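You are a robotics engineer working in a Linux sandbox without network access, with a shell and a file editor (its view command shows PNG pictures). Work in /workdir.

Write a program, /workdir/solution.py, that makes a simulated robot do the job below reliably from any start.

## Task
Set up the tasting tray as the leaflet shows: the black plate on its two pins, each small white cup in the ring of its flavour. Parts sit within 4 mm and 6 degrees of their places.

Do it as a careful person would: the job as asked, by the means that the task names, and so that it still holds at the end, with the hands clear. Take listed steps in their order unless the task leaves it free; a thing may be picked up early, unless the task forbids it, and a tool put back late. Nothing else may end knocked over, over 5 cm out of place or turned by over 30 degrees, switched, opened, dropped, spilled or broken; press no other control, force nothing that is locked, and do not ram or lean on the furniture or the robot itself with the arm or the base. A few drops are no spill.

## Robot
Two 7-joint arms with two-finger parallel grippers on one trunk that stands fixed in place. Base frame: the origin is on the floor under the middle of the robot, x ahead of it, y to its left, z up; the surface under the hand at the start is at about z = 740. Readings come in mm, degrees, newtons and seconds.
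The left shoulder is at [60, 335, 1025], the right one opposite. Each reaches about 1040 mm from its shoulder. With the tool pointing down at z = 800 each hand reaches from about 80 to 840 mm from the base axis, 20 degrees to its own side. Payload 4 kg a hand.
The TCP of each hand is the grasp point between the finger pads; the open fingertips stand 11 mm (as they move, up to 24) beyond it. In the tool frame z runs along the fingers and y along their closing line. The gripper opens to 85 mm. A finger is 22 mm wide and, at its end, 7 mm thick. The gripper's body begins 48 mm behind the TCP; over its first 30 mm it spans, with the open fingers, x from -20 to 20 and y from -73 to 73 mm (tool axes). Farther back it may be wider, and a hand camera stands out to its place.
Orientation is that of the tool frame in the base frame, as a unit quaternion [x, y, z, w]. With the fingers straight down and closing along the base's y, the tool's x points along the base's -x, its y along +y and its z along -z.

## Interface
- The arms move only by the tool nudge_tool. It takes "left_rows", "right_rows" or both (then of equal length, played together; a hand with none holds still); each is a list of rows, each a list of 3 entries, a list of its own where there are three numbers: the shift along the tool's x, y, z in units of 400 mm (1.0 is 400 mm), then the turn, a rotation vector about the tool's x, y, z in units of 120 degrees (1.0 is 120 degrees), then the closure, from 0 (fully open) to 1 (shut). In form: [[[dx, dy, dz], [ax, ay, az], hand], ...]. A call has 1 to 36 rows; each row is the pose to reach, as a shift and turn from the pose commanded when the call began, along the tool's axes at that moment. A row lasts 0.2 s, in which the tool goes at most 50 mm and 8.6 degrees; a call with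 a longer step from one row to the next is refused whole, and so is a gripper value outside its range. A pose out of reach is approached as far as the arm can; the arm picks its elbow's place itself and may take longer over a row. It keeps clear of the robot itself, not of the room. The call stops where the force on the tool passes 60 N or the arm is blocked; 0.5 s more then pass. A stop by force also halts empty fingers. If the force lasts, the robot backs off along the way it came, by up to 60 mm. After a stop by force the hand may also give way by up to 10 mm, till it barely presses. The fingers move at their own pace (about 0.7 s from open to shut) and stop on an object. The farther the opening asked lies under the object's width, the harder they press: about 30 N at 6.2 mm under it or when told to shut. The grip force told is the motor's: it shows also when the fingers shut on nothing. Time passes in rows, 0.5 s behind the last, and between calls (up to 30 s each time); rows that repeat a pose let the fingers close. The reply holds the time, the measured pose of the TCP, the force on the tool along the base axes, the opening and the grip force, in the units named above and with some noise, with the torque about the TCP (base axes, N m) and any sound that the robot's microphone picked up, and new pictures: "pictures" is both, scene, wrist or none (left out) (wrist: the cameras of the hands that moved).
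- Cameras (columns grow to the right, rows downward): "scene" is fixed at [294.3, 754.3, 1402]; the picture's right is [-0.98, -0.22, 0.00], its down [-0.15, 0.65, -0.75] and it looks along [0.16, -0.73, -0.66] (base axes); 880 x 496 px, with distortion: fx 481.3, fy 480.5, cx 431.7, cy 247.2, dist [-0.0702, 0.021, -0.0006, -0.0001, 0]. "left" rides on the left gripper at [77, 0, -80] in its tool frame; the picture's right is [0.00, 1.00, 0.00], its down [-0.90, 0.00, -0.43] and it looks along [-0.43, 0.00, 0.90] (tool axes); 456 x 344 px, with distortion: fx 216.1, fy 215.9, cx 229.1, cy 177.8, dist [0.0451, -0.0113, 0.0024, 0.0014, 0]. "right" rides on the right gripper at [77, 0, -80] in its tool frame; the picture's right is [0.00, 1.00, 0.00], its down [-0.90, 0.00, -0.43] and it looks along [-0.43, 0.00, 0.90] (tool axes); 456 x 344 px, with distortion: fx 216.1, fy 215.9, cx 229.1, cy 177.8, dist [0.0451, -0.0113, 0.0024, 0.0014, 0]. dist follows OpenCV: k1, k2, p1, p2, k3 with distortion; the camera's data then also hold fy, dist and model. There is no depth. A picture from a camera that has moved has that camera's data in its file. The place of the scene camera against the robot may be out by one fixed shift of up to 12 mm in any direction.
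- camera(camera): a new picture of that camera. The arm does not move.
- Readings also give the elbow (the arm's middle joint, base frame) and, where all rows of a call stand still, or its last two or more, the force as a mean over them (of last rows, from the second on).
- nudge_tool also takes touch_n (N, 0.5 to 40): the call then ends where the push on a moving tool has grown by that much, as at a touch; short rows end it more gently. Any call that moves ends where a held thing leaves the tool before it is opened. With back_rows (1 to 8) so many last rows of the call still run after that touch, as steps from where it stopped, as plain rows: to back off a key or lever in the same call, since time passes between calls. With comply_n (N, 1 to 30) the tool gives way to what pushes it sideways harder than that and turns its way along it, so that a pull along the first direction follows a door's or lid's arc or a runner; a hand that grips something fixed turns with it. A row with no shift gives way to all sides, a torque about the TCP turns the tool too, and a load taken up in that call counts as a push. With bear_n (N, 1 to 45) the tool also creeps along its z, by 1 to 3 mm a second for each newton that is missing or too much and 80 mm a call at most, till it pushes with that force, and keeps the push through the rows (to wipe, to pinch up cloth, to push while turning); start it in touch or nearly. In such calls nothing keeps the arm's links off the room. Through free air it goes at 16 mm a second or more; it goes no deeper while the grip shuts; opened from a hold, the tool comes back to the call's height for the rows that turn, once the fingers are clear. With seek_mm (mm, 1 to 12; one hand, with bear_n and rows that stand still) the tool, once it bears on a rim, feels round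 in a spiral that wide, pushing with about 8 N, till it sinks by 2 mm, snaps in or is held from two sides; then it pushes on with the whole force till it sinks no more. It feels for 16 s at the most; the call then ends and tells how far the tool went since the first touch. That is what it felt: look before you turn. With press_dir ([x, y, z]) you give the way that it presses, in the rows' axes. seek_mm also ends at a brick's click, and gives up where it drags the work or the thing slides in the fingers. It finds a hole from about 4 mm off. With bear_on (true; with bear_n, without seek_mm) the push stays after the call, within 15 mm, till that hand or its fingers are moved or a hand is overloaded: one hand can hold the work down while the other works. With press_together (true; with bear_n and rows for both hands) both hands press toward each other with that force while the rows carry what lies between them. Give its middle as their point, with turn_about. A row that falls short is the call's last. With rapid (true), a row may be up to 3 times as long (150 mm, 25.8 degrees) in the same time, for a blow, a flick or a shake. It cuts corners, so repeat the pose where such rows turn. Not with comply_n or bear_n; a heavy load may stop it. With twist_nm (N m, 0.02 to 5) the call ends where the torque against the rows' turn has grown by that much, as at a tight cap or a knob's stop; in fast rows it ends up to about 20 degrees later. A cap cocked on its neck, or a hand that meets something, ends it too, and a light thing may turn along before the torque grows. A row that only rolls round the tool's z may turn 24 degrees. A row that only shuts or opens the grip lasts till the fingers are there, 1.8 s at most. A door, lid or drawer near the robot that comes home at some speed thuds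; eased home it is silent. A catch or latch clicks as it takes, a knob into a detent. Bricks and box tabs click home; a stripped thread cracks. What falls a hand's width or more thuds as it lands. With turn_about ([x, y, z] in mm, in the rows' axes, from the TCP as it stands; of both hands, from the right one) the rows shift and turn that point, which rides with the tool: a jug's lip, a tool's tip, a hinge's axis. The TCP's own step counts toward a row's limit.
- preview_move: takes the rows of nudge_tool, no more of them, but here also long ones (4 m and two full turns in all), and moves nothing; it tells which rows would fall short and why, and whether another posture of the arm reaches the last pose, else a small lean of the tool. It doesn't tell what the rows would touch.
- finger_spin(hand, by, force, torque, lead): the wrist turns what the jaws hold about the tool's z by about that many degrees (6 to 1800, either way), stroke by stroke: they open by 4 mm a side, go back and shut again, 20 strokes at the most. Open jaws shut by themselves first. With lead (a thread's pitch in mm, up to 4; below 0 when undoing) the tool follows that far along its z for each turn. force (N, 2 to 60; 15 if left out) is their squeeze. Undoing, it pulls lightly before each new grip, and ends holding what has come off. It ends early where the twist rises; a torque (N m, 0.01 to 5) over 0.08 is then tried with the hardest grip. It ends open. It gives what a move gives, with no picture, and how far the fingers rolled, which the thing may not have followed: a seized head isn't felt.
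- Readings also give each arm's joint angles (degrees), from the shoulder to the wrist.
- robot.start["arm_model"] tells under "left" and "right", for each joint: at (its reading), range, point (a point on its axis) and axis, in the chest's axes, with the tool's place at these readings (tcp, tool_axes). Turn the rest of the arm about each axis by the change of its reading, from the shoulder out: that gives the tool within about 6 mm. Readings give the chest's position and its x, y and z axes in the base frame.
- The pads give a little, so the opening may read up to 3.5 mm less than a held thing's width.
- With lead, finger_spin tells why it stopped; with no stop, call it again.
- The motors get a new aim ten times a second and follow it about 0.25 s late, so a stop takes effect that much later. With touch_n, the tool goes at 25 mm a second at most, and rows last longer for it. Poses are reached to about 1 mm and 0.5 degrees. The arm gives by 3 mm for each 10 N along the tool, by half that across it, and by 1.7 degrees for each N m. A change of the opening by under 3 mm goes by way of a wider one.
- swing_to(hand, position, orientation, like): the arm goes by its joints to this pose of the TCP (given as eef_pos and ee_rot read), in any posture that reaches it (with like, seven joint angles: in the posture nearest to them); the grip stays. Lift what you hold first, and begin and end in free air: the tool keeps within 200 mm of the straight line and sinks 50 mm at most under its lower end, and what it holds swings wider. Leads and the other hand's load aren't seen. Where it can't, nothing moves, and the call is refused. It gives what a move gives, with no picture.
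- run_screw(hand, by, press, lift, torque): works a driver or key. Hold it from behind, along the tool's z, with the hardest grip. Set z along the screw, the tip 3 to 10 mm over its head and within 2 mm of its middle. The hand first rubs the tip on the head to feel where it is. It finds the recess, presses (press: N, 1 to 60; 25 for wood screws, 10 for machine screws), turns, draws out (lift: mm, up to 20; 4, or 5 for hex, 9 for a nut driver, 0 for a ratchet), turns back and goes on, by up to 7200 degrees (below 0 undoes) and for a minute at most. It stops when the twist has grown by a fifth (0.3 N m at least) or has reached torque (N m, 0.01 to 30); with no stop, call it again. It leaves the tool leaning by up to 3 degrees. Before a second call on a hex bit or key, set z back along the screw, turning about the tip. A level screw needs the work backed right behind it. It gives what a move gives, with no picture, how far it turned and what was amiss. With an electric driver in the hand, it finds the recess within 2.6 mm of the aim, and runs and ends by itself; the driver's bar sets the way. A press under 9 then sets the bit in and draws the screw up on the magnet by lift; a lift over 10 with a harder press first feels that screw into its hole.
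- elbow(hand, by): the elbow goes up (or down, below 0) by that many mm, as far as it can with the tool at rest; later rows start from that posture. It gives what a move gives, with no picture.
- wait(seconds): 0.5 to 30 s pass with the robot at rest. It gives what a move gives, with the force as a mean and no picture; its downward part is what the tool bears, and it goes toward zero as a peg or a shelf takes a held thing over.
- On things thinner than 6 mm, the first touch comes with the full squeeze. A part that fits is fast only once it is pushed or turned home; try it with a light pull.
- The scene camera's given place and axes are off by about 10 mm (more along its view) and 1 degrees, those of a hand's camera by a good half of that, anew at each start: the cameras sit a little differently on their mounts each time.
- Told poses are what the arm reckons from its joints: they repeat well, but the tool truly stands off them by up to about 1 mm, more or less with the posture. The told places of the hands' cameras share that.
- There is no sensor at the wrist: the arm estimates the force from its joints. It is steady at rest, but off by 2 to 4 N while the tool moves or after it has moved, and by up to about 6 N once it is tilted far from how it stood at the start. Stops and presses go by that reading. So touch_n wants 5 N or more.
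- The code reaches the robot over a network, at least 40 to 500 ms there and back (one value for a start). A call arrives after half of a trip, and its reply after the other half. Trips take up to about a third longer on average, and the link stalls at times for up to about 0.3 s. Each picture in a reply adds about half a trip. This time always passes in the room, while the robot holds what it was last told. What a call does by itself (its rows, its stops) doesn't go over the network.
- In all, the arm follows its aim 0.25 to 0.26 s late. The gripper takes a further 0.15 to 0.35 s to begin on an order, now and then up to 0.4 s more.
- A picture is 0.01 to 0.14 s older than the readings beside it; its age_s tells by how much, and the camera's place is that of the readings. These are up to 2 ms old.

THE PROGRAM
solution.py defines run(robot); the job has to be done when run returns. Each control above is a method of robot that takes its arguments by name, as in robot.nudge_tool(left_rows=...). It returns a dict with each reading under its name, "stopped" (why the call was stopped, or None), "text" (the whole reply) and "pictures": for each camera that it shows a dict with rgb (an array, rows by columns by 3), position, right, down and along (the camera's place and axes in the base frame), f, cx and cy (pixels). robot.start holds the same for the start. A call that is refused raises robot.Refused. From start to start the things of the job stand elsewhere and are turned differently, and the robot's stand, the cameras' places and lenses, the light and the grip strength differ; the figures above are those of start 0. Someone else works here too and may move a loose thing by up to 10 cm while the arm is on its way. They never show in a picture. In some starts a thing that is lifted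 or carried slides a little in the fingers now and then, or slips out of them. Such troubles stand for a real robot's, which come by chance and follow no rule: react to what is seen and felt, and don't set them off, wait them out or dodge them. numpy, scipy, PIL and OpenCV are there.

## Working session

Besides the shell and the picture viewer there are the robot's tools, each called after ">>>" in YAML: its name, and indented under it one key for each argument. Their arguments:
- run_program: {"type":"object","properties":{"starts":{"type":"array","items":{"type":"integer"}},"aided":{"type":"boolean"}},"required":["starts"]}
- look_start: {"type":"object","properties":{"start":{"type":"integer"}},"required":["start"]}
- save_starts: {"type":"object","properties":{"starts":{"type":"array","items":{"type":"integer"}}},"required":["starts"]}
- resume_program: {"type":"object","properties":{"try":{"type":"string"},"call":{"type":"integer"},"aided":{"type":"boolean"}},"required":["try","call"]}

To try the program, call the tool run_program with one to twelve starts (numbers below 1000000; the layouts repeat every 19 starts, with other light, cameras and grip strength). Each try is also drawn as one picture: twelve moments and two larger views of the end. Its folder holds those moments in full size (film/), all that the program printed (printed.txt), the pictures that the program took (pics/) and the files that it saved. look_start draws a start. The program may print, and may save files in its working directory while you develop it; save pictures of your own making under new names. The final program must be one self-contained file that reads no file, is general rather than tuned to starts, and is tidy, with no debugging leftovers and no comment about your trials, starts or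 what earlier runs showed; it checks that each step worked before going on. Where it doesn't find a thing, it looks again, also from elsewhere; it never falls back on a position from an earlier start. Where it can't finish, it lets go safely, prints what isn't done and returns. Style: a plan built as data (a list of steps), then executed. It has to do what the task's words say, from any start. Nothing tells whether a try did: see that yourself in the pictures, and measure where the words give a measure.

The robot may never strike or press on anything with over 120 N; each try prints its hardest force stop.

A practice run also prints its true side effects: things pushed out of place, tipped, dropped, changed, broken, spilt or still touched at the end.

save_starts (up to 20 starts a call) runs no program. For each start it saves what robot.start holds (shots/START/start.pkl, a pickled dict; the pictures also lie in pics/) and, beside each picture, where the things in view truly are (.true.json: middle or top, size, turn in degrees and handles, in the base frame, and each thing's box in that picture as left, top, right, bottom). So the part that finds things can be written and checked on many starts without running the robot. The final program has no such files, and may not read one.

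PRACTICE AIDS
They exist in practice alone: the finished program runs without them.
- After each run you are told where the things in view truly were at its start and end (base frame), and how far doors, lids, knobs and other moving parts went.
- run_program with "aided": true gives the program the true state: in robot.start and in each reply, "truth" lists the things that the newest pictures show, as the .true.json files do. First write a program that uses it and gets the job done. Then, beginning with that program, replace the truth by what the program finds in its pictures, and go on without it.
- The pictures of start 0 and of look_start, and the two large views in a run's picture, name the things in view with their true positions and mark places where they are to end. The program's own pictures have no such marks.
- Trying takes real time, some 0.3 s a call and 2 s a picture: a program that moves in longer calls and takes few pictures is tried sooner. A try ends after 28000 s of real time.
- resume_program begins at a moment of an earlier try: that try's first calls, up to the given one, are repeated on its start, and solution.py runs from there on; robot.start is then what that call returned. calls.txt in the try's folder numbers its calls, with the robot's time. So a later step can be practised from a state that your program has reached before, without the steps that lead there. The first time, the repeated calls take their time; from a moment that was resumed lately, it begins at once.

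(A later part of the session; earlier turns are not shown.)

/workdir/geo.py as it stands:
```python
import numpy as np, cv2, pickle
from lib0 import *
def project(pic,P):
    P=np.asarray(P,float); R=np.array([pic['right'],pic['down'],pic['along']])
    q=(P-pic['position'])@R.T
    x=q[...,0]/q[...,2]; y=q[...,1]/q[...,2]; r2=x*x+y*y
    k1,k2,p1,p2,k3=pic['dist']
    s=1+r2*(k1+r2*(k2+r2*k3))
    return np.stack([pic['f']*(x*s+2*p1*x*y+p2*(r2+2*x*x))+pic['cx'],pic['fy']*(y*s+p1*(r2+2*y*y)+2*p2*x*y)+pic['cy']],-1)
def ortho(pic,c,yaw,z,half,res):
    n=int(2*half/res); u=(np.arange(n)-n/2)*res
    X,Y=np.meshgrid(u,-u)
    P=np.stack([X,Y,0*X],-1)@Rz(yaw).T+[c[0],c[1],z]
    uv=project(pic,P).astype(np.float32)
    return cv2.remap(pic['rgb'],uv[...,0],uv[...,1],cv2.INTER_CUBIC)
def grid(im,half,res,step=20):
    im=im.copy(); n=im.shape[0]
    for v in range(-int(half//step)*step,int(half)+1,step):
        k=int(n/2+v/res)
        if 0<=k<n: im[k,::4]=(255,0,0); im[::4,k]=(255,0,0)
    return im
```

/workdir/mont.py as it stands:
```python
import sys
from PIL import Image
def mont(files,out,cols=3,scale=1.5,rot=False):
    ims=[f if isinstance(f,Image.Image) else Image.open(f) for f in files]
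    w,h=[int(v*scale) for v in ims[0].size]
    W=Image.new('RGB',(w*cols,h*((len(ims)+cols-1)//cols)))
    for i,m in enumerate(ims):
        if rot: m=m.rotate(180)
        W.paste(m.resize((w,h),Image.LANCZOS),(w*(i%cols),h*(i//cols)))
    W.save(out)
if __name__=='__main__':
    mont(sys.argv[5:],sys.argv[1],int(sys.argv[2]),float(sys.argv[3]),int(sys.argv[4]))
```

```bash
cd /workdir; ls runs; cat runs/004*/printed.txt | cut -c1-260
```

```text
002_start0
003_start0
004_start0
004_start1
004_start12
004_start15
left [-25.3, 10.4, 1.4, 89.8, -6.1, 69.2, 28.3] [470.3, 500.3, 1080.1] 6.5
right [-16.6, 7.8, 3.4, 93.1, -5.1, 68.0, 21.6] [470.0, -450.3, 1079.6] 13.7
over right [ 420. -170. 1080.] 180 -12 err [0.6 1.3 0.1] None [] [12.5, 4.7, -17.5, 96.8, 8.3, 68.5, -32.4] [-0.1, -0.9, 0.9] 85.3 0.1 16.4
over right [ 640. -170. 1080.] 180 -12 err [ 0.4 -0.9 -1.3] None [] [10.8, 33.2, -12.7, 56.8, 11.0, 79.4, -21.9] [0.5, -1.6, 0.5] 85.3 0.0 19.4
None right [ 470. -450. 1080.] 180 -12 err [0.4 0.1 1.5] None [] [-25.2, 8.0, -6.7, 92.6, -3.2, 68.1, 19.5] [-0.7, -3.1, 0.3] 85.3 0.1 22.9
over left [ 420.  350. 1080.] 180 -12 err [-0.9  0.3 -0.4] None [] [-12.4, -1.5, -7.8, 103.1, -1.3, 66.4, 4.9] [-0.2, 0.3, -2.0] 85.3 0.1 24.9
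over left [ 640.  350. 1080.] 180 -12 err [ 0.6 -0.5 -0.5] None [] [-8.3, 29.5, -11.0, 62.8, 5.6, 76.3, -1.5] [0.6, -0.3, 1.2] 85.3 0.1 27.8
board left [354.9  84.5 885. ] 140 -25 err [-0.5  1.3 -1. ] None [] [29.2, 13.2, -11.4, 136.4, 21.5, 6.2, -20.3] [1.3, -0.5, 0.9] 85.3 0.2 32.0
board left [403.8  12.1 908.8] 230 0 err [ 0.4 -1.   0.7] None [] [52.0, 29.4, 13.5, 94.5, -7.5, 56.8, -85.8] [1.6, 0.4, -0.3] 85.3 0.1 36.4
board left [446.8 -10.2 902.5] 305 -10 err [-0.5  0.8 -0.8] None [] [59.4, 44.4, 32.7, 73.7, -18.8, 77.4, -151.6] [2.0, 0.1, 0.3] 85.3 0.0 40.3
board left [458.6  76.6 897.7] 50 -15 err [-0.2  0.2 -0.2] None [] [-5.0, 42.7, -47.5, 90.1, 16.8, 60.8, 87.5] [-0.8, 0.1, -1.6] 85.3 0.0 49.8
board left [428.4  25.6 910.3] -25 5 err [-0.2 -0.3  0.2] None [] [4.9, 41.1, -59.1, 96.0, 42.7, 62.4, 129.0] [-2.4, 0.1, -0.3] 85.3 0.0 53.8
plate left [534.9 359.1 896.3] 18 5 err [0.2 1.  0. ] None [] [-35.2, 38.9, -51.6, 97.6, 38.4, 57.2, 132.5] [0.3, -1.6, -0.3] 85.3 0.1 57.5
plate left [522.2 417.1 883.7] 93 -15 err [0.3 0.  0.5] None [] [-43.9, 40.5, -39.2, 92.1, 11.4, 57.1, 92.5] [1.0, -0.4, -0.6] 85.3 0.1 61.4
plate left [526.1 332.6 894.8] 273 0 err [-0.4  0.4 -0. ] None [] [10.8, 30.4, 17.1, 96.4, -10.9, 54.7, -82.1] [-1.4, -1.0, -0.6] 85.3 0.1 69.1
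plate left [441.  352.2 871. ] 183 -25 err [ 0.  -0.7  0.1] None [] [-6.9, 15.0, -3.9, 137.9, 22.1, 2.3, -21.2] [-0.1, 2.5, -0.6] 85.3 0.0 73.5
platehover left [525. 356. 844.] 187 0 err [ 0.3 -0.1  0.1] None [] [-13.3, 35.9, -14.8, 98.4, 11.2, 47.4, -13.3] [-1.1, -0.2, -1.3] 55.1 0.1 76.1
None left [525. 356. 844.] 187 0 err [0.  0.4 0.1] None [] [-12.8, 35.8, -14.4, 98.5, 11.6, 47.3, -13.8] [-1.1, -1.5, -0.7] 55.1 0.0 78.1
platedown left [525. 356. 774.] 187 0 err [-0.4 -0.2 -0.2] None [] [-10.9, 42.7, -11.7, 102.1, 13.7, 36.4, -15.8] [1.9, -2.3, 0.0] 55.1 0.0 80.0
grip 0 None [0.4, -0.7, 0.0] 23.5 29.7 82.6
   MOVED black ring plate [525.0, 356.0, 761.0] [526.0, 356.0, 861.0] 97.0 98.0 0
plateheld left [525. 356. 874.] 187 0 err [0.6 0.  0.2] None [] [-12.7, 33.1, -14.3, 96.7, 10.0, 51.6, -13.0] [-0.3, 0.7, -2.5] 23.5 29.6 84.7
   MOVED black ring plate [526.0, 356.0, 861.0] [425.0, 53.0, 861.0] 98.0 -14.0 0
plateover left [425.5  54.1 874. ] 75 0 err [-0.1 -0.3 -0.4] None [] [9.3, 38.9, -43.7, 97.8, 31.3, 56.2, 40.3] [0.7, -0.4, -2.0] 23.5 29.8 89.5
   MOVED black ring plate [425.0, 54.0, 861.0] [419.0, 30.0, 826.0] -14.0 -14.0 0
plateover2 left [419.  30. 839.] 75 0 err [-0.1  0.5 -0.3] None [] [14.2, 42.6, -40.8, 98.1, 33.8, 52.3, 35.9] [2.0, -1.7, -3.2] 23.5 29.7 91.8
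   MOVED black ring plate [419.0, 30.0, 826.0] [419.0, 30.0, 801.0] -14.0 -15.0 0
plateon left [419.  30. 808.] 75 0 err [0.3 0.6 5.9] stopped in row 9 (left hand): the force on the tool changed by as much as was asked; the commanded pose now lies on the row's line, as far along as the tool got [] [14.9, 45.0, -39.8, 99.4, 36.7, 49.3, 33.9]
{'name': 'black ring plate', 'centre': [419.0, 30.0, 801.0], 'size': [194.0, 194.0, 42.0], 'yaw': -15.0, 'tilt': 0, 'foot_top_z': [780.0, 822.0]} {'name': 'wooden tasting board', 'centre': [419.0, 30.0, 767.0], 'size': [200.0, 200.0, 54.0], 'yaw': -14.0, 'tilt
grip 55 None [0.1, -1.6, 0.0] 54.7 0.0 97.8
tray left [419.  30. 904.] 75 0 err [0.3 0.1 0. ] None [] [11.7, 37.5, -45.2, 93.7, 29.5, 61.2, 39.7] [0.8, -0.2, -0.5] 54.7 0.2 99.5
{'name': 'black ring plate', 'centre': [419.0, 30.0, 801.0], 'size': [194.0, 194.0, 42.0], 'yaw': -15.0, 'tilt': 0, 'foot_top_z': [780.0, 822.0]} {'name': 'wooden tasting board', 'centre': [419.0, 30.0, 767.0], 'size': [200.0, 200.0, 54.0], 'yaw': -14.0, 'tilt
None left [ 470.  500. 1080.] 180 -12 err [-1.6  0.2  1.4] None [] [-44.5, 11.6, -22.5, 89.2, -0.1, 69.1, 22.6] [-0.2, 0.0, -0.1] 85.3 0.1 104.4
tray right [360. -30. 909.] 225 -25 err [-0.1 -0.2 -0.8] None [] [26.2, 14.9, -21.9, 127.3, 22.9, 15.0, -21.5] [0.6, -2.9, -0.5] 85.3 0.0 108.1
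tray right [453.9  -4.3 926.5] 315 -10 err [0.3 0.2 0.2] None [] [2.5, 49.7, -62.5, 80.2, 34.1, 73.1, 71.4] [2.4, -2.3, 1.7] 85.3 0.0 112.5
tray right [384.1  64.3 926.5] 135 -10 err [0.1 1.3 0.6] None [] [52.7, 34.8, -6.0, 81.6, 14.2, 66.8, -108.5] [-1.1, -4.6, 0.7] 85.3 0.1 120.1
cuphover right [ 524. -156.  900.] 201 -15 err [ 1.2 -0.2 -0.1] None [] [-4.5, 30.0, -35.5, 105.0, 30.0, 37.9, -25.6] [0.5, -3.4, 1.3] 85.3 0.1 123.6
None right [ 524. -156.  860.] 201 -15 err [-0.4 -0.2  0.2] None [] [-1.3, 33.2, -31.1, 107.8, 33.5, 32.0, -29.2] [0.1, -1.2, 1.1] 77.2 0.1 125.6
cupdown right [ 524. -156.  790.] 201 -15 err [-0.5  0.4  0.1] None [] [5.9, 39.7, -21.0, 111.2, 40.2, 20.5, -36.1] [1.5, -1.8, 1.0] 77.2 0.0 127.5
grip 53 None [1.7, -2.0, 1.5] 55.1 8.7 130.3
   MOVED small white chocolate cup [524.0, -155.0, 779.0] [524.0, -156.0, 900.0] -102.0 -102.0 0
cupheld right [ 524. -156.  910.] 201 -15 err [-0.6 -0.7  0.4] None [] [-5.1, 28.9, -36.2, 104.4, 28.8, 39.5, -24.8] [-2.6, -0.3, -1.6] 55.1 9.1 132.5
   MOVED small white chocolate cup [524.0, -156.0, 900.0] [385.0, 93.0, 899.0] -102.0 -70.0 1
None right [383.6  91.2 910. ] 233 -15 err [ 2.   1.4 -0.5] None [] [25.1, 35.1, -41.9, 97.2, 35.3, 44.4, -29.1] [0.4, -3.2, -2.0] 55.1 8.9 136.2
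   MOVED small white chocolate cup [385.0, 93.0, 899.0] [383.0, 90.0, 838.0] -70.0 -70.0 0
cupover right [383.6  91.2 848. ] 233 -15 err [-0.8 -0.9 -0.1] None [] [29.3, 39.3, -35.5, 101.8, 40.8, 35.7, -34.7] [-1.1, -3.9, -1.6] 55.1 9.0 138.1
   MOVED small white chocolate cup [383.0, 90.0, 838.0] [384.0, 92.0, 797.0] -70.0 -70.0 0
cupin right [383.6  91.2 802. ] 233 -15 err [0.7 0.1 5.4] stopped in row 11 (right hand): the force on the tool changed by as much as was asked; the commanded pose now lies on the row's line, as far along as the tool got [] [31.4, 43.2, -32.2, 103.3, 46.1, 30.
{'name': 'small white chocolate cup', 'centre': [384.0, 92.0, 797.0], 'size': [57.0, 57.0, 79.0], 'yaw': -70.0, 'tilt': 0, 'foot_top_z': [758.0, 837.0]} [383.64466094  91.23724357 808.        ]
grip 70 None [0.4, -2.9, -0.1] 70.4 0.0 144.0
None right [383.6  91.2 910. ] 233 -15 err [-0.2  0.2 -0.1] None [] [25.3, 35.0, -41.9, 97.2, 35.2, 44.9, -28.8] [-2.0, -1.4, 1.1] 70.4 0.0 145.9
cuphover right [ 355. -205.  900.] 204 -15 err [-1.2  0.  -1.2] None [] [-18.0, 9.4, -44.6, 134.6, 16.7, 24.2, -15.8] [-1.7, -1.3, 1.2] 85.3 0.0 148.7
None right [ 355. -205.  860.] 204 -15 err [0.6 0.  0.8] None [] [-3.1, 15.0, -30.6, 138.3, 32.3, 15.9, -32.6] [-1.5, -2.2, -1.4] 76.5 0.0 150.7
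cupdown right [ 355. -205.  790.] 204 -15 err [-0.7  0.4 -0.2] None [] [30.9, 27.2, 11.4, 144.3, 45.2, -8.4, -43.5] [-1.0, -4.4, 2.2] 76.5 0.2 152.7
grip 53 stopped in row 2 (right hand): the held thing left the tool; the commanded pose is now the measured one [-0.5, -4.1, 2.9] 53.0 1.6 155.9
   MOVED small white strawberry cup [355.0, -204.0, 780.0] [356.0, -204.0, 899.0] 114.0 113.0 1
cupheld right [ 355. -205.  910.] 204 -15 err [ 0.1  0.2 -0.2] None [] [-18.8, 7.6, -44.8, 133.1, 12.9, 26.9, -11.8] [-1.3, -1.8, -0.4] 53.0 0.7 158.2
   MOVED small white strawberry cup [357.0, -204.0, 899.0] [482.0, 66.0, 898.0] 113.0 133.0 1
None right [480.2  65.4 910. ] 224 -15 err [ 0.6 -0.5 -1. ] None [] [20.4, 39.4, -38.2, 87.7, 33.4, 48.6, -25.4] [-0.1, -1.3, -1.3] 52.7 0.9 162.0
   MOVED small white strawberry cup [482.0, 66.0, 898.0] [481.0, 66.0, 837.0] 133.0 133.0 1
cupover right [480.2  65.4 848. ] 224 -15 err [ 0.4 -0.5  0.1] None [] [22.6, 43.4, -33.7, 92.3, 37.3, 39.4, -29.0] [0.1, -0.2, -0.5] 53.0 0.8 163.8
   MOVED small white strawberry cup [481.0, 66.0, 837.0] [481.0, 67.0, 796.0] 133.0 133.0 0
cupin right [480.2  65.4 802. ] 224 -15 err [-0.2  0.6  5.8] stopped in row 11 (right hand): the force on the tool changed by as much as was asked; the commanded pose now lies on the row's line, as far along as the tool got [] [24.9, 46.5, -29.9, 94.0, 39.9, 3
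{'name': 'small white strawberry cup', 'centre': [481.0, 67.0, 796.0], 'size': [57.0, 57.0, 81.0], 'yaw': 133.0, 'tilt': 0, 'foot_top_z': [756.0, 837.0]} [480.23724357  65.35533906 808.        ]
grip 70 None [0.3, -1.4, -2.7] 70.0 0.1 170.1
None right [480.2  65.4 910. ] 224 -15 err [ 0.4 -0.1  0.2] None [] [21.0, 38.7, -36.7, 88.0, 31.9, 47.6, -24.1] [-1.3, 1.6, -0.9] 70.0 0.0 172.1
cuphover right [ 631. -157.  900.] 197 -15 err [ 0.7 -0.4 -0.5] None [] [-1.5, 40.5, -31.3, 84.5, 28.7, 47.2, -20.8] [-0.2, -3.9, 0.7] 84.7 0.1 174.6
None right [ 631. -157.  860.] 197 -15 err [-0.7  1.1  0.8] None [] [0.0, 43.0, -28.8, 87.4, 30.7, 41.7, -23.0] [-0.3, -1.4, 0.4] 76.8 0.1 177.0
cupdown right [ 631. -157.  790.] 197 -15 err [ 0.2 -0.1  0.3] None [] [2.1, 48.8, -24.2, 90.2, 33.6, 32.5, -25.8] [-0.3, -1.7, -0.7] 76.8 0.0 179.0
grip 53 None [-0.3, -2.8, 1.2] 54.1 2.8 181.5
   MOVED small white green tea cup [632.0, -157.0, 781.0] [632.0, -156.0, 900.0] 115.0 115.0 0
cupheld right [ 631. -157.  910.] 197 -15 err [ 0.   0.8 -0.9] None [] [-1.2, 39.8, -31.2, 83.6, 27.8, 48.6, -20.2] [1.1, -1.6, -0.5] 54.1 1.9 183.6
   MOVED small white green tea cup [632.0, -156.0, 899.0] [357.0, -5.0, 900.0] 115.0 146.0 1
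None right [357.8  -5.4 910. ] 228 -15 err [-0.5 -0.5 -0.4] None [] [16.3, 23.7, -41.2, 114.3, 30.2, 35.7, -28.1] [0.6, -2.0, -2.1] 54.1 2.7 187.6
   MOVED small white green tea cup [357.0, -5.0, 900.0] [358.0, -5.0, 838.0] 146.0 146.0 0
cupover right [357.8  -5.4 848. ] 228 -15 err [-0.2  0.1 -0.1] None [] [22.6, 29.8, -33.0, 119.0, 40.5, 25.1, -37.3] [-0.3, 0.4, 0.4] 54.1 2.5 189.3
   MOVED small white green tea cup [358.0, -5.0, 839.0] [358.0, -5.0, 798.0] 146.0 146.0 0
cupin right [357.8  -5.4 802. ] 228 -15 err [-0.1 -0.3  5.5] stopped in row 11 (right hand): the force on the tool changed by as much as was asked; the commanded pose now lies on the row's line, as far along as the tool got [] [30.0, 33.6, -23.6, 120.9, 46.7, 
{'name': 'small white green tea cup', 'centre': [358.0, -5.0, 798.0], 'size': [57.0, 57.0, 82.0], 'yaw': 146.0, 'tilt': 0, 'foot_top_z': [757.0, 839.0]} [357.76275643  -5.35533906 808.        ]
grip 70 None [-0.3, -0.5, 0.8] 69.7 0.0 195.7
None right [357.8  -5.4 910. ] 228 -15 err [ 0.  -0.1  0.2] None [] [15.9, 24.0, -41.7, 113.8, 29.9, 36.2, -27.8] [-0.6, -1.4, -0.8] 69.7 0.1 197.6
None right [ 470. -450. 1080.] 180 -12 err [ 1.8 -0.6 -2.1] None [] [-44.1, 10.2, -29.4, 92.1, 1.6, 67.7, 15.4] [-0.8, -1.4, -0.8] 69.7 0.0 201.4
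cuphover left [658.  27. 900.] 153 -15 err [-0.5 -0.2  0.1] None [] [15.2, 48.0, -24.6, 66.6, 23.5, 54.7, -14.1] [0.6, -0.4, 0.2] 85.3 0.0 205.4
None left [658.  27. 860.] 153 -15 err [ 0.5 -0.1 -0.5] None [] [15.0, 50.6, -23.7, 69.2, 23.9, 49.5, -14.7] [-1.0, 0.7, -0.1] 76.5 0.0 207.6
cupdown left [658.  27. 790.] 153 -15 err [0.  0.4 0.6] None [] [16.0, 55.6, -21.8, 72.7, 27.5, 41.3, -17.5] [0.4, -1.1, 0.6] 76.5 0.0 209.5
grip 53 None [-0.3, -1.6, 0.0] 53.7 3.2 211.9
   MOVED small white mango cup [658.0, 27.0, 782.0] [658.0, 27.0, 901.0] 74.0 74.0 0
cupheld left [658.  27. 910.] 153 -15 err [ 0.  -0.2 -0.3] None [] [15.0, 47.6, -25.0, 65.5, 22.8, 56.1, -13.5] [0.0, 1.1, -1.5] 53.7 3.8 214.0
   MOVED small white mango cup [658.0, 27.0, 900.0] [455.0, -32.0, 900.0] 74.0 58.0 0
None left [454.4 -31.2 910. ] 137 -15 err [ 0.4 -0.5 -0.4] None [] [22.1, 32.4, -30.5, 96.6, 25.2, 42.0, -20.5] [0.8, -0.4, -2.1] 53.7 3.5 217.4
   MOVED small white mango cup [455.0, -32.0, 900.0] [455.0, -31.0, 838.0] 58.0 58.0 0
cupover left [454.4 -31.2 848. ] 137 -15 err [-0.1  0.5 -0.5] None [] [25.8, 37.1, -25.1, 101.4, 29.9, 32.1, -25.2] [-1.4, -0.2, -0.4] 53.7 3.5 219.1
   MOVED small white mango cup [455.0, -31.0, 838.0] [455.0, -31.0, 798.0] 58.0 58.0 0
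cupin left [454.4 -31.2 802. ] 137 -15 err [ 0.  -0.2  5.6] stopped in row 11 (left hand): the force on the tool changed by as much as was asked; the commanded pose now lies on the row's line, as far along as the tool got [] [28.4, 40.7, -21.1, 103.1, 32.4, 26
{'name': 'small white mango cup', 'centre': [455.0, -32.0, 798.0], 'size': [57.0, 57.0, 84.0], 'yaw': 58.0, 'tilt': 0, 'foot_top_z': [756.0, 840.0]} [454.35533906 -31.23724357 808.        ]
grip 70 None [1.6, 0.0, -1.2] 70.4 0.1 225.3
None left [454.4 -31.2 910. ] 137 -15 err [0.4 0.1 0.3] None [] [22.9, 31.9, -29.2, 97.0, 24.6, 41.4, -20.1] [-0.9, 0.5, -0.1] 70.4 0.1 227.2
end left [361.2  79.1 940.6] 140 -20 err [-0.4  0.9 -0.5] None [] [6.4, 10.0, -36.7, 124.0, 12.7, 28.5, -11.2] [0.0, -1.0, 0.6] 70.4 0.1 229.2
left [-27.4, 10.2, -1.2, 90.2, -5.4, 68.5, 27.9] [469.8, 499.9, 1079.8] 7.5
right [-18.2, 7.6, 1.6, 93.3, -4.8, 67.6, 21.0] [470.1, -450.1, 1080.0] 16.4
over right [ 420. -170. 1080.] 180 -12 err [-0.8  0.9 -1.3] None [] [10.8, 4.8, -19.2, 96.9, 8.1, 68.7, -31.8] [-0.4, 2.9, 0.4] 85.3 0.0 19.0
over right [ 640. -170. 1080.] 180 -12 err [ 0.  -1.4  0. ] None [] [10.2, 33.4, -14.1, 56.5, 12.2, 80.0, -22.4] [-0.9, 3.2, -2.9] 85.3 0.1 21.4
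None right [ 470. -450. 1080.] 180 -12 err [-0.3  0.1  0.1] None [] [-26.4, 7.9, -8.2, 93.0, -2.8, 67.6, 19.0] [0.9, 2.5, -1.4] 85.3 0.1 24.7
over left [ 420.  350. 1080.] 180 -12 err [0.1 0.1 1.2] None [] [-14.8, -1.1, -10.1, 102.2, -1.6, 67.3, 5.2] [-0.3, 1.1, -0.4] 85.3 0.0 26.4
over left [ 640.  350. 1080.] 180 -12 err [0.7 0.5 0.2] None [] [-8.4, 29.3, -11.3, 63.0, 6.1, 76.1, -1.7] [-0.9, -1.0, -1.6] 85.3 0.0 28.9
board left [604.1 155.4 885. ] 162 -25 err [ 0.3 -0.3  1.1] None [] [10.4, 31.5, -10.3, 103.3, 15.1, 21.0, -13.0] [1.1, -0.4, -0.1] 85.3 0.0 31.6
board left [676.7 106.8 908.8] 252 0 err [ 0.  -0.1 -0.6] None [] [24.0, 55.1, 12.9, 44.1, -10.8, 81.7, -86.7] [0.7, 0.2, -0.2] 85.3 0.0 35.5
board left [658.8 125.3 902.5] 327 -10 err [ 0.5 -0.2 -0.3] None [] [26.4, 62.4, 27.1, 31.9, -20.1, 97.9, -159.1] [0.1, -0.4, 0.2] 85.3 0.1 39.0
board left [703.2 187.1 897.7] 72 -15 err [-0.3  0.  -0.7] None [] [-3.5, 63.1, -35.0, 37.2, 15.7, 86.4, 92.7] [0.3, 0.7, 1.1] 85.3 0.1 48.0
board left [694.3 128.4 910.3] -3 5 err [0.6 0.2 0.8] None [] [4.4, 57.3, -40.6, 48.9, 36.3, 78.3, 148.8] [-1.0, -0.2, 0.5] 85.3 0.1 51.5
plate left [619.1 478.  896.3] 29 5 err [-1.   0.3  0. ] None [] [-33.1, 45.4, -36.2, 75.8, 30.1, 63.3, 144.4] [1.3, -1.4, -1.4] 85.3 0.1 54.7
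plate left [595.1 532.3 883.7] 104 -15 err [ 0.2 -0.1  0. ] None [] [-40.9, 48.6, -25.6, 69.0, 4.7, 67.5, 96.9] [1.6, 1.4, -0.5] 85.3 0.0 58.2
< truncated lines 120-274 >
...1.4, -0.6, -0.2] 70.4 0.0 183.2
None left [616.5 167.8 910. ] 163 -15 err [-0.1 -0.3 -0.2] None [] [1.9, 35.9, -23.3, 87.9, 20.5, 44.9, -15.6] [-0.3, -1.8, -1.6] 70.4 0.1 184.9
cuphover left [365. 318. 900.] 177 -15 err [-0.3  0.2 -0.4] None [] [-22.3, 5.1, -25.1, 136.9, 4.4, 23.4, -3.0] [0.2, -1.9, -0.7] 85.2 0.1 187.4
None left [365. 318. 860.] 177 -15 err [ 0.2 -0.2 -0.5] None [] [-14.5, 12.2, -18.3, 141.0, 16.0, 12.9, -15.0] [2.2, -0.9, 1.2] 76.5 0.1 188.8
cupdown left [365. 318. 790.] 177 -15 err [0.4 0.4 0. ] None [] [-45.9, 57.6, -77.2, 145.1, 97.3, 57.8, -98.8] [2.3, -1.4, -0.9] 76.5 0.0 194.1
grip 53 None [1.4, 1.1, 2.1] 50.8 21.1 195.9
cupheld left [365. 318. 910.] 177 -15 err [   0.3    0.3 -107.3] stopped in row 2 (left hand): the held thing left the tool; the commanded pose is now the measured one [] [-47.1, 55.2, -79.3, 144.5, 93.7, 56.8, -96.5] [1.4, 0.3, 0.9] 53.6 0.1 197.0
   MOVED small white mango cup [365.0, 319.0, 782.0] [400.0, 310.0, 782.0] -48.0 -49.0 0
None left [625.2 267.5 910. ] 173 -15 err [-0.6  0.  -0.2] None [] [-32.0, 59.2, -80.7, 89.4, 70.0, 71.9, -48.4] [0.1, 0.0, -2.2] 53.2 0.1 200.4
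cupover left [625.2 267.5 848. ] 173 -15 err [0.4 0.8 0.2] None [] [-31.2, 63.8, -76.2, 93.1, 75.8, 66.7, -52.6] [0.3, -0.8, -0.3] 53.6 0.1 201.9
cupin left [625.2 267.5 802. ] 173 -15 err [ 0.3 -0.4  5.3] stopped in row 11 (left hand): the force on the tool changed by as much as was asked; the commanded pose now lies on the row's line, as far along as the tool got [] [-30.2, 66.8, -72.8, 94.8, 80.0, 63
{'name': 'small white mango cup', 'centre': [400.0, 310.0, 782.0], 'size': [57.0, 57.0, 84.0], 'yaw': -49.0, 'tilt': 0, 'foot_top_z': [740.0, 824.0]} [625.16752204 267.45194777 808.        ]
grip 70 None [-0.3, 0.2, -0.7] 70.4 0.0 207.1
None left [625.2 267.5 910. ] 173 -15 err [0.2 0.  0.2] None [] [-31.8, 59.1, -80.4, 89.2, 69.9, 71.9, -48.4] [1.1, -0.6, -1.3] 70.4 0.1 208.8
end left [495.9 238.4 940.6] 168 -20 err [-1.1  1.1 -1.2] None [] [-42.0, 48.2, -91.5, 115.5, 69.6, 64.0, -62.5] [1.4, 0.4, -0.2] 70.4 0.0 210.5
left [-25.6, 10.4, 0.8, 89.8, -5.8, 69.2, 27.8] [470.2, 499.7, 1080.1] 8.0
right [-18.3, 7.7, 1.4, 93.2, -4.6, 67.7, 20.9] [470.4, -450.3, 1079.9] 14.8
over right [ 420. -170. 1080.] 180 -12 err [-1.2  0.7 -0.1] None [] [10.3, 4.5, -19.6, 97.1, 7.9, 68.4, -32.0] [0.3, 0.1, -0.6] 85.2 0.0 17.2
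over right [ 640. -170. 1080.] 180 -12 err [ 0.5 -0.6 -0.5] None [] [10.0, 33.5, -14.6, 56.5, 12.4, 79.9, -22.5] [-1.1, 0.1, 0.8] 85.2 0.1 19.3
None right [ 470. -450. 1080.] 180 -12 err [ 0.3 -0.9  0.6] None [] [-26.9, 8.1, -8.7, 92.6, -2.7, 67.9, 19.3] [0.0, 0.5, -1.8] 85.2 0.1 21.9
over left [ 420.  350. 1080.] 180 -12 err [-1.1  0.7  0. ] None [] [-12.8, -1.5, -8.3, 103.0, -1.3, 66.6, 5.1] [1.5, 1.6, -1.2] 85.2 0.1 23.5
over left [ 640.  350. 1080.] 180 -12 err [ 0.8 -0.4 -0.5] None [] [-8.2, 29.5, -10.9, 62.6, 5.6, 76.5, -1.2] [2.6, 1.0, -1.2] 85.2 0.2 25.6
board left [383.3 117.  885. ] 146 -25 err [ 1.2 -1.2  0.1] None [] [25.2, 13.5, -9.2, 135.7, 20.2, 6.0, -19.3] [0.5, -0.6, 0.3] 85.2 0.1 28.6
board left [439.9  50.6 908.8] 236 0 err [ 1.5  0.2 -0.2] None [] [46.8, 30.2, 16.3, 93.7, -9.6, 57.6, -83.9] [0.7, 1.5, 0.9] 85.2 0.1 32.1
board left [485.1  33.1 902.5] 311 -10 err [-0.7 -0.3  0.3] None [] [54.3, 45.3, 35.4, 72.6, -20.6, 78.6, -150.7] [1.7, 2.2, 0.7] 85.2 0.1 35.1
board left [487.2 120.7 897.7] 56 -15 err [ 0.   0.  -0.6] None [] [-9.5, 42.1, -44.8, 89.4, 15.1, 60.8, 88.8] [-0.3, -1.7, 0.6] 85.2 0.1 43.6
board left [462.8  66.6 910.3] -19 5 err [-0.   0.1  0.5] None [] [-1.0, 40.6, -57.9, 95.7, 41.9, 61.7, 129.7] [1.9, 1.2, 0.5] 85.2 0.2 46.7
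plate left [562.7 388.7 896.3] 21 5 err [-0.7  0.4 -0.3] None [] [-34.9, 41.3, -48.6, 91.4, 37.5, 59.6, 134.7] [1.1, 0.1, 2.0] 85.2 0.0 49.6
plate left [546.8 445.8 883.7] 96 -15 err [ 0.1 -0.   0. ] None [] [-43.1, 43.3, -36.6, 85.3, 11.0, 60.5, 92.9] [0.9, 0.8, 0.5] 85.2 0.0 52.7
plate left [555.4 361.7 894.8] 276 0 err [ 0.1 -0.3  0.2] None [] [8.3, 34.2, 19.4, 89.8, -13.0, 58.3, -80.9] [-1.0, 0.8, 0.1] 85.2 0.1 59.2
plate left [469.3 376.5 871. ] 186 -25 err [ 0.6 -0.2  0.1] None [] [-10.8, 17.8, -4.8, 132.9, 17.4, 4.5, -16.3] [1.4, -1.2, -0.1] 85.2 0.0 62.7
platehover left [553. 385. 844.] 185 0 err [ 0.1  0.3 -0.6] None [] [-14.5, 38.9, -12.7, 92.1, 10.2, 50.5, -7.2] [0.0, 0.9, 1.0] 55.2 0.1 64.4
None left [553. 385. 844.] 185 0 err [-0.6  0.   0.6] None [] [-14.7, 38.3, -12.8, 93.0, 10.3, 49.4, -6.9] [0.7, -0.3, 0.3] 55.2 0.0 65.6
platedown left [553. 385. 774.] 185 0 err [ 0.1  0.4 -0.9] None [] [-13.0, 45.3, -10.5, 95.4, 11.9, 40.3, -8.7] [0.9, 0.7, -0.7] 55.2 0.1 67.2
grip 0 None [0.4, 0.1, 0.0] 23.6 22.3 68.9
   MOVED black ring plate [553.0, 386.0, 761.0] [553.0, 386.0, 862.0] -85.0 -85.0 0
plateheld left [553. 385. 874.] 185 0 err [0.2 0.5 0.4] None [] [-14.5, 36.1, -12.6, 90.3, 8.9, 54.7, -6.2] [0.0, 0.2, -1.6] 23.6 21.8 70.8
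   MOVED black ring plate [553.0, 386.0, 862.0] [450.0, 95.0, 861.0] -85.0 -175.0 0
plateover left [450.8  94.9 874. ] 95 0 err [-1.4  0.1 -0.8] None [] [7.1, 36.5, -37.0, 98.5, 26.3, 54.1, 30.5] [1.3, 0.6, -1.6] 23.6 21.8 74.4
   MOVED black ring plate [450.0, 95.0, 861.0] [454.0, 70.0, 823.0] -175.0 -175.0 0
plateover2 left [453.  70. 839.] 95 0 err [0.1 0.2 0. ] None [] [11.7, 40.9, -34.4, 97.3, 28.6, 50.9, 26.8] [2.2, -1.1, -2.7] 23.6 22.3 75.9
   MOVED black ring plate [454.0, 70.0, 824.0] [454.0, 70.0, 801.0] -175.0 -175.0 0
plateon left [453.  70. 808.] 95 0 err [0.3 0.1 8.5] stopped in row 8 (left hand): the force on the tool changed by as much as was asked; the commanded pose now lies on the row's line, as far along as the tool got [] [12.6, 42.7, -32.9, 99.0, 30.2, 47.1, 25.5]
{'name': 'black ring plate', 'centre': [454.0, 70.0, 801.0], 'size': [194.0, 194.0, 42.0], 'yaw': -175.0, 'tilt': 0, 'foot_top_z': [780.0, 822.0]} {'name': 'wooden tasting board', 'centre': [453.0, 70.0, 767.0], 'size': [200.0, 200.0, 54.0], 'yaw': -175.0, 'ti
grip 55 None [1.3, -0.1, -1.3] 54.8 0.1 79.9
tray left [453.  70. 904.] 95 0 err [-0.5 -0.4  0.3] None [] [10.0, 35.6, -37.3, 92.7, 24.1, 60.2, 30.6] [0.6, 0.9, 0.2] 54.8 0.0 81.2
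{'name': 'black ring plate', 'centre': [454.0, 70.0, 801.0], 'size': [194.0, 194.0, 42.0], 'yaw': -175.0, 'tilt': 0, 'foot_top_z': [780.0, 822.0]} {'name': 'wooden tasting board', 'centre': [453.0, 70.0, 767.0], 'size': [200.0, 200.0, 54.0], 'yaw': -175.0, 'ti
None left [ 470.  500. 1080.] 180 -12 err [ 0.8  1.2 -1.4] None [] [-39.2, 11.4, -15.6, 89.5, -2.3, 68.6, 24.7] [0.9, 1.0, -0.8] 84.8 0.0 84.5
tray right [394.4   9.6 909. ] 226 -25 err [-1.1  1.1 -0.2] None [] [29.3, 20.4, -20.5, 118.7, 25.0, 18.5, -23.4] [1.1, 1.3, -0.4] 85.2 0.1 87.9
tray right [488.1  35.9 926.5] 316 -10 err [ 0.6 -1.3  0.1] None [] [9.4, 53.9, -59.4, 68.0, 34.6, 77.9, 74.5] [-0.1, 0.0, 0.7] 85.2 0.1 91.4
tray right [417.9 104.1 926.5] 136 -10 err [0.1 0.  0.3] None [] [52.4, 41.0, -6.2, 70.0, 14.4, 71.4, -106.2] [0.3, 0.2, 0.4] 85.2 0.0 98.0
cuphover right [ 646. -100.  900.] 202 -15 err [ 0.3 -0.8  1.6] None [] [7.4, 43.2, -26.0, 76.5, 24.4, 50.5, -16.5] [0.6, -0.6, 0.4] 85.2 0.1 100.8
None right [ 646. -100.  860.] 202 -15 err [0.8 0.4 0.3] None [] [7.2, 46.0, -25.6, 79.6, 26.5, 44.6, -18.5] [0.2, 0.1, -0.8] 77.2 0.1 102.0
cupdown right [ 646. -100.  790.] 202 -15 err [-0.3  0.  -0.3] None [] [9.2, 51.3, -21.6, 83.2, 29.3, 35.3, -20.9] [0.2, 0.7, -1.0] 77.2 0.0 103.6
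grip 53 None [1.4, 1.3, -0.7] 55.2 3.6 105.1
   MOVED small white chocolate cup [646.0, -99.0, 779.0] [647.0, -98.0, 900.0] -164.0 -164.0 0
cupheld right [ 646. -100.  910.] 202 -15 err [0.4 0.8 0.1] None [] [6.7, 42.9, -27.8, 75.9, 25.5, 51.7, -17.3] [-0.4, -0.1, -2.5] 55.2 3.7 106.9
   MOVED small white chocolate cup [647.0, -98.0, 900.0] [508.0, 26.0, 901.0] -164.0 -147.0 1
None right [508.2  24.5 910. ] 219 -15 err [-0.4  0.1  1.1] None [] [18.7, 36.8, -31.6, 89.0, 26.7, 46.2, -20.3] [-0.6, 0.4, -0.2] 55.2 3.7 109.2
   MOVED small white chocolate cup [508.0, 26.0, 901.0] [508.0, 26.0, 837.0] -147.0 -147.0 0
cupover right [508.2  24.5 848. ] 219 -15 err [-0.7  0.1 -0.9] None [] [21.6, 41.1, -26.8, 93.7, 30.7, 36.7, -24.3] [-0.5, 0.4, -1.9] 55.2 4.0 110.5
   MOVED small white chocolate cup [508.0, 26.0, 837.0] [509.0, 26.0, 796.0] -147.0 -147.0 1
cupin right [508.2  24.5 802. ] 219 -15 err [0.6 0.2 4.7] stopped in row 11 (right hand): the force on the tool changed by as much as was asked; the commanded pose now lies on the row's line, as far along as the tool got [] [23.6, 44.6, -23.4, 95.3, 32.7, 31.2
{'name': 'small white chocolate cup', 'centre': [509.0, 26.0, 796.0], 'size': [57.0, 57.0, 79.0], 'yaw': -147.0, 'tilt': 1, 'foot_top_z': [757.0, 836.0]} [508.16752204  24.54805223 808.        ]
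grip 70 None [0.0, 1.8, 0.7] 70.0 0.0 114.9
None right [508.2  24.5 910. ] 219 -15 err [0.  0.1 0. ] None [] [19.7, 36.3, -29.9, 89.6, 26.0, 45.1, -19.9] [0.0, -0.4, -0.7] 70.0 0.0 116.5
cuphover right [ 515. -137.  900.] 204 -15 err [-0.5 -0.3  0.4] None [] [2.6, 28.0, -28.1, 105.4, 22.9, 36.4, -19.7] [-0.9, 1.7, 0.3] 85.2 0.0 118.3
None right [ 515. -137.  860.] 204 -15 err [-0.2  0.  -0.2] None [] [6.2, 31.6, -23.8, 108.3, 26.6, 29.9, -23.4] [-0.7, -0.4, -0.6] 77.2 0.1 119.5
cupdown right [ 515. -137.  790.] 204 -15 err [0.2 0.5 0.5] None [] [11.7, 38.7, -15.8, 111.5, 31.4, 18.5, -28.2] [0.8, -0.2, -0.4] 76.8 0.1 121.1
grip 53 None [0.9, -0.2, 1.2] 54.4 2.6 122.9
   MOVED small white strawberry cup [515.0, -136.0, 780.0] [514.0, -138.0, 878.0] 77.0 76.0 2
cupheld right [ 515. -137.  910.] 204 -15 err [ 0.  -0.8 -1.2] None [] [3.2, 26.9, -27.3, 105.1, 21.6, 37.0, -18.7] [0.0, 2.0, -2.8] 54.8 2.9 124.7
   MOVED small white strawberry cup [514.0, -138.0, 878.0] [407.0, 15.0, 879.0] 76.0 98.0 2
None right [408.5  15.8 910. ] 225 -15 err [-1.6 -0.  -0.1] None [] [20.9, 27.8, -33.4, 105.4, 26.1, 38.3, -22.7] [2.1, -0.1, -2.2] 54.8 2.8 127.0
   MOVED small white strawberry cup [407.0, 15.0, 879.0] [409.0, 14.0, 796.0] 98.0 104.0 0
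cupover right [408.5  15.8 848. ] 225 -15 err [ 1.1 -0.2  9. ] stopped in row 4 (right hand): the held thing left the tool; the commanded pose is now the measured one [] [24.9, 32.4, -27.8, 109.0, 31.0, 29.8, -27.2] [0.0, 0.4, 0.4] 52.8 0.1 128.3
cupin right [408.5  15.8 802. ] 225 -15 err [ 0.9  0.3 30. ] stopped in row 8 (right hand): the force on the tool changed by as much as was asked; the commanded pose now lies on the row's line, as far along as the tool got [] [27.4, 34.7, -24.4, 110.4, 33.3, 2
{'name': 'small white strawberry cup', 'centre': [409.0, 15.0, 796.0], 'size': [57.0, 57.0, 81.0], 'yaw': 104.0, 'tilt': 0, 'foot_top_z': [755.0, 836.0]} [408.54805223  15.83247796 808.        ]
grip 70 None [0.5, 1.3, -0.7] 70.0 0.2 132.3
None right [408.5  15.8 910. ] 225 -15 err [-0.2 -0.2  0. ] None [] [21.4, 27.6, -32.5, 105.3, 25.3, 38.2, -22.0] [-0.5, 1.9, 1.6] 70.0 0.0 133.7
None right [ 470. -450. 1080.] 180 -12 err [-1.1  0.  -1. ] None [] [-32.0, 8.4, -14.7, 92.9, -1.6, 67.7, 17.7] [0.5, -1.2, -0.9] 70.0 0.1 137.1
cuphover left [640.  96. 900.] 158 -15 err [ 0.  -0.3 -0.3] None [] [10.6, 41.6, -20.0, 78.2, 18.1, 48.0, -12.2] [-0.2, -0.3, 0.6] 84.8 0.1 140.3
None left [640.  96. 860.] 158 -15 err [-0.7  0.   0.3] None [] [11.7, 44.2, -18.2, 81.0, 19.5, 42.6, -13.7] [1.3, -0.6, 1.2] 76.8 0.1 141.4
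cupdown left [640.  96. 790.] 158 -15 err [ 0.3 -0.7 -0.7] None [] [12.9, 50.1, -15.6, 83.8, 21.0, 33.8, -15.2] [0.3, 1.8, 0.2] 76.8 0.0 143.0
grip 53 None [0.5, 0.8, 1.1] 54.4 2.7 144.7
   MOVED small white green tea cup [640.0, 96.0, 781.0] [640.0, 97.0, 901.0] 163.0 163.0 0
cupheld left [640.  96. 910.] 158 -15 err [ 0.   0.6 -0.3] None [] [10.9, 40.8, -19.4, 77.3, 16.9, 49.4, -11.2] [1.2, -0.6, -0.5] 54.4 2.1 146.4
   MOVED small white green tea cup [640.0, 97.0, 901.0] [499.0, 124.0, 900.0] 163.0 160.0 1
None left [499.5 124.2 910. ] 154 -15 err [-0.1 -0.4 -0.4] None [] [9.1, 25.2, -22.1, 106.4, 17.6, 36.4, -15.5] [0.6, 0.1, -0.4] 54.4 2.9 148.3
   MOVED small white green tea cup [499.0, 124.0, 900.0] [499.0, 124.0, 839.0] 160.0 160.0 0
cupover left [499.5 124.2 848. ] 154 -15 err [-0.3 -0.3  0. ] None [] [12.2, 31.0, -17.6, 111.1, 21.3, 25.4, -18.9] [1.4, 0.8, -0.3] 54.4 3.0 149.7
   MOVED small white green tea cup [499.0, 124.0, 839.0] [500.0, 124.0, 798.0] 160.0 160.0 0
cupin left [499.5 124.2 802. ] 154 -15 err [ 0.3 -0.2  5.1] stopped in row 11 (left hand): the force on the tool changed by as much as was asked; the commanded pose now lies on the row's line, as far along as the tool got [] [15.6, 35.4, -13.0, 113.0, 23.8, 18
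{'name': 'small white green tea cup', 'centre': [500.0, 124.0, 798.0], 'size': [57.0, 57.0, 82.0], 'yaw': 160.0, 'tilt': 0, 'foot_top_z': [757.0, 839.0]} [499.45194777 124.16752204 808.        ]
grip 70 None [0.7, 0.3, 0.3] 70.0 0.1 154.1
None left [499.5 124.2 910. ] 154 -15 err [-0.2 -0.1 -0.2] None [] [8.8, 25.0, -21.9, 106.6, 16.5, 35.9, -14.4] [1.8, 0.1, 0.4] 70.0 0.0 155.7
cuphover left [680. 185. 900.] 166 -15 err [ 0.9 -0.4  0. ] None [] [4.0, 42.5, -16.5, 75.3, 14.9, 49.1, -9.3] [1.9, 0.7, 1.4] 85.2 0.1 157.5
None left [680. 185. 860.] 166 -15 err [-0.6 -0.2  0.3] None [] [5.0, 45.1, -15.0, 78.0, 15.9, 44.0, -11.0] [0.8, -1.1, 0.0] 77.2 0.0 159.2
cupdown left [680. 185. 790.] 166 -15 err [ 0.4  0.1 -0.1] None [] [5.1, 50.9, -14.2, 81.3, 18.7, 34.9, -13.0] [0.7, 0.5, -0.6] 77.2 0.1 160.8
grip 53 None [0.5, -0.3, 0.0] 54.4 2.2 162.3
   MOVED small white mango cup [680.0, 185.0, 782.0] [680.0, 185.0, 902.0] -86.0 -86.0 0
cupheld left [680. 185. 910.] 166 -15 err [ 0.2 -0.2  0. ] None [] [3.7, 41.9, -17.2, 74.6, 15.1, 50.4, -9.6] [0.9, 0.1, -0.5] 54.4 2.0 164.1
   MOVED small white mango cup [680.0, 185.0, 902.0] [399.0, 115.0, 901.0] -86.0 -105.0 0
None left [399.8 115.5 910. ] 147 -15 err [-0.5 -1.1 -0.6] None [] [11.8, 15.9, -24.8, 121.0, 14.5, 30.0, -14.0] [0.6, 1.9, 1.0] 54.4 2.2 167.0
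   MOVED small white mango cup [399.0, 115.0, 901.0] [400.0, 116.0, 840.0] -105.0 -105.0 0
cupover left [399.8 115.5 848. ] 147 -15 err [0.2 0.2 0.2] None [] [18.1, 23.3, -17.4, 125.9, 22.3, 18.0, -20.5] [1.0, 0.2, -1.9] 54.4 2.8 168.4
   MOVED small white mango cup [400.0, 116.0, 840.0] [400.0, 116.0, 799.0] -105.0 -105.0 0
cupin left [399.8 115.5 802. ] 147 -15 err [ 0.4 -0.3  5.1] stopped in row 11 (left hand): the force on the tool changed by as much as was asked; the commanded pose now lies on the row's line, as far along as the tool got [] [26.3, 28.7, -7.9, 128.4, 26.6, 9.1
{'name': 'small white mango cup', 'centre': [400.0, 116.0, 799.0], 'size': [57.0, 57.0, 84.0], 'yaw': -105.0, 'tilt': 0, 'foot_top_z': [757.0, 841.0]} [399.83247796 115.45194777 808.        ]
grip 70 None [1.1, -1.2, 1.7] 70.3 0.1 172.7
None left [399.8 115.5 910. ] 147 -15 err [-0.2 -0.2 -0.3] None [] [12.3, 15.8, -24.3, 120.9, 14.7, 30.4, -14.0] [-0.7, 0.4, 0.9] 70.3 0.1 174.2
end left [390.1 112.4 940.6] 146 -20 err [0.1 0.2 0.7] None [] [7.7, 9.3, -28.0, 123.6, 9.1, 28.3, -8.0] [2.0, 0.7, -0.3] 70.3 0.1 175.2
```

```bash
cd /workdir; for s in 1 12; do grep -A2 -E '^grip (53|0)' runs/004_start$s/printed.txt | grep -E '^(grip|cupheld)' | sed -E 's/; the commanded.*\[\] \[[^]]*\]//' | cut -c1-170; echo; done; cat > t.py <<'E'
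from geo import *
from PIL import Image
from mont import mont
ims=[]
def get(s,tags):
    L=pickle.load(open(f'runs/004_start{s}/log.pkl','rb'))
    return [Image.fromarray([l for l in L if l['tag']==t][i]['pic']['rgb']) for t,i in tags]
ims=get(1,[('cupdown',1),('cupheld',1),('cupheld',3),('end',0)])+get(15,[('cuphover',1),('cupheld',1),('cupover',2),('cupin',3)])+get(0,[('plateheld',0),('plateover',0),('plateover2',0),('plateon',0)])
mont(ims,'pics/a.png',4,1.05,1)
E
python3 t.py
```

```text
grip 0 None [0.8, 0.9, -0.3] 23.7 34.7 78.0
grip 53 None [0.6, -1.3, 1.1] 53.3 0.0 124.5
cupheld left [481. 116. 910.] 153 -15 err [ 0.  -0.1 -0.1] None [] [18.7, 22.2, -10.6, 109.3, 7.4, 33.9, -5.8] [0.4, -0.3, -0.4] 53.3 0.0 126.5
grip 53 stopped in row 2 (right hand): the held thing left the tool; the commanded pose is now the measured one [-0.2, 3.8, -0.1] 53.3 0.1 151.1
cupheld right [ 724. -246.  910.] 188 -15 err [-0.3  0.2  0.6] None [] [5.6, 44.8, -3.0, 66.5, 2.7, 53.7, -1.1] [1.2, 2.2, -1.9] 53.3 0.0 153.0
grip 53 stopped in row 2 (right hand): the held thing left the tool; the commanded pose is now the measured one [0.7, 2.5, -0.7] 53.3 0.1 174.3
cupheld right [ 623. -296.  910.] 184 -25 err [ 0.1 -0.2  0.4] None [] [0.8, 27.9, -2.9, 103.1, 1.8, 24.1, -0.5] [0.9, 0.2, -0.2] 53.3 0.2 176.2
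grip 53 None [-1.0, 3.1, 1.4] 53.6 4.4 198.1
cupheld right [ 788. -119.  910.] 197 -15 err [-0.6  0.6 -1.2] None [] [15.2, 60.0, -3.5, 35.2, 3.3, 69.8, -0.8] [-2.2, 2.5, -1.5] 53.6 3.6 200.1

grip 0 None [0.4, -0.3, 0.0] 23.6 28.9 76.1
grip 53 None [1.1, 0.6, 0.8] 55.2 7.4 132.3
cupheld left [525. -22. 910.] 142 -15 err [-0.1  0.2 -0.8] None [] [18.5, 37.8, -30.4, 87.1, 26.2, 46.2, -19.9] [0.7, -0.6, -0.2] 55.2 7.4 134.2
grip 53 None [-0.5, 1.5, 3.9] 53.6 4.2 152.1
cupheld left [376.  64. 910.] 139 -15 err [ 0.5  0.  -1.3] None [] [10.4, 19.6, -37.1, 118.6, 23.9, 32.8, -22.5] [0.8, 0.1, -1.8] 53.6 4.5 154.0
grip 53 None [0.2, -0.7, 0.9] 53.6 4.0 172.5
cupheld left [552.  61. 910.] 151 -15 err [-0.7  0.  -0.5] None [] [10.9, 34.6, -28.1, 91.9, 24.6, 43.8, -19.4] [0.6, -0.6, 0.1] 53.6 3.5 174.4
grip 53 None [1.4, 1.1, 2.1] 50.8 21.1 195.9
cupheld left [365. 318. 910.] 177 -15 err [   0.3    0.3 -107.3] stopped in row 2 (left hand): the held thing left the tool [1.4, 0.3, 0.9] 53.6 0.1 197.0
```

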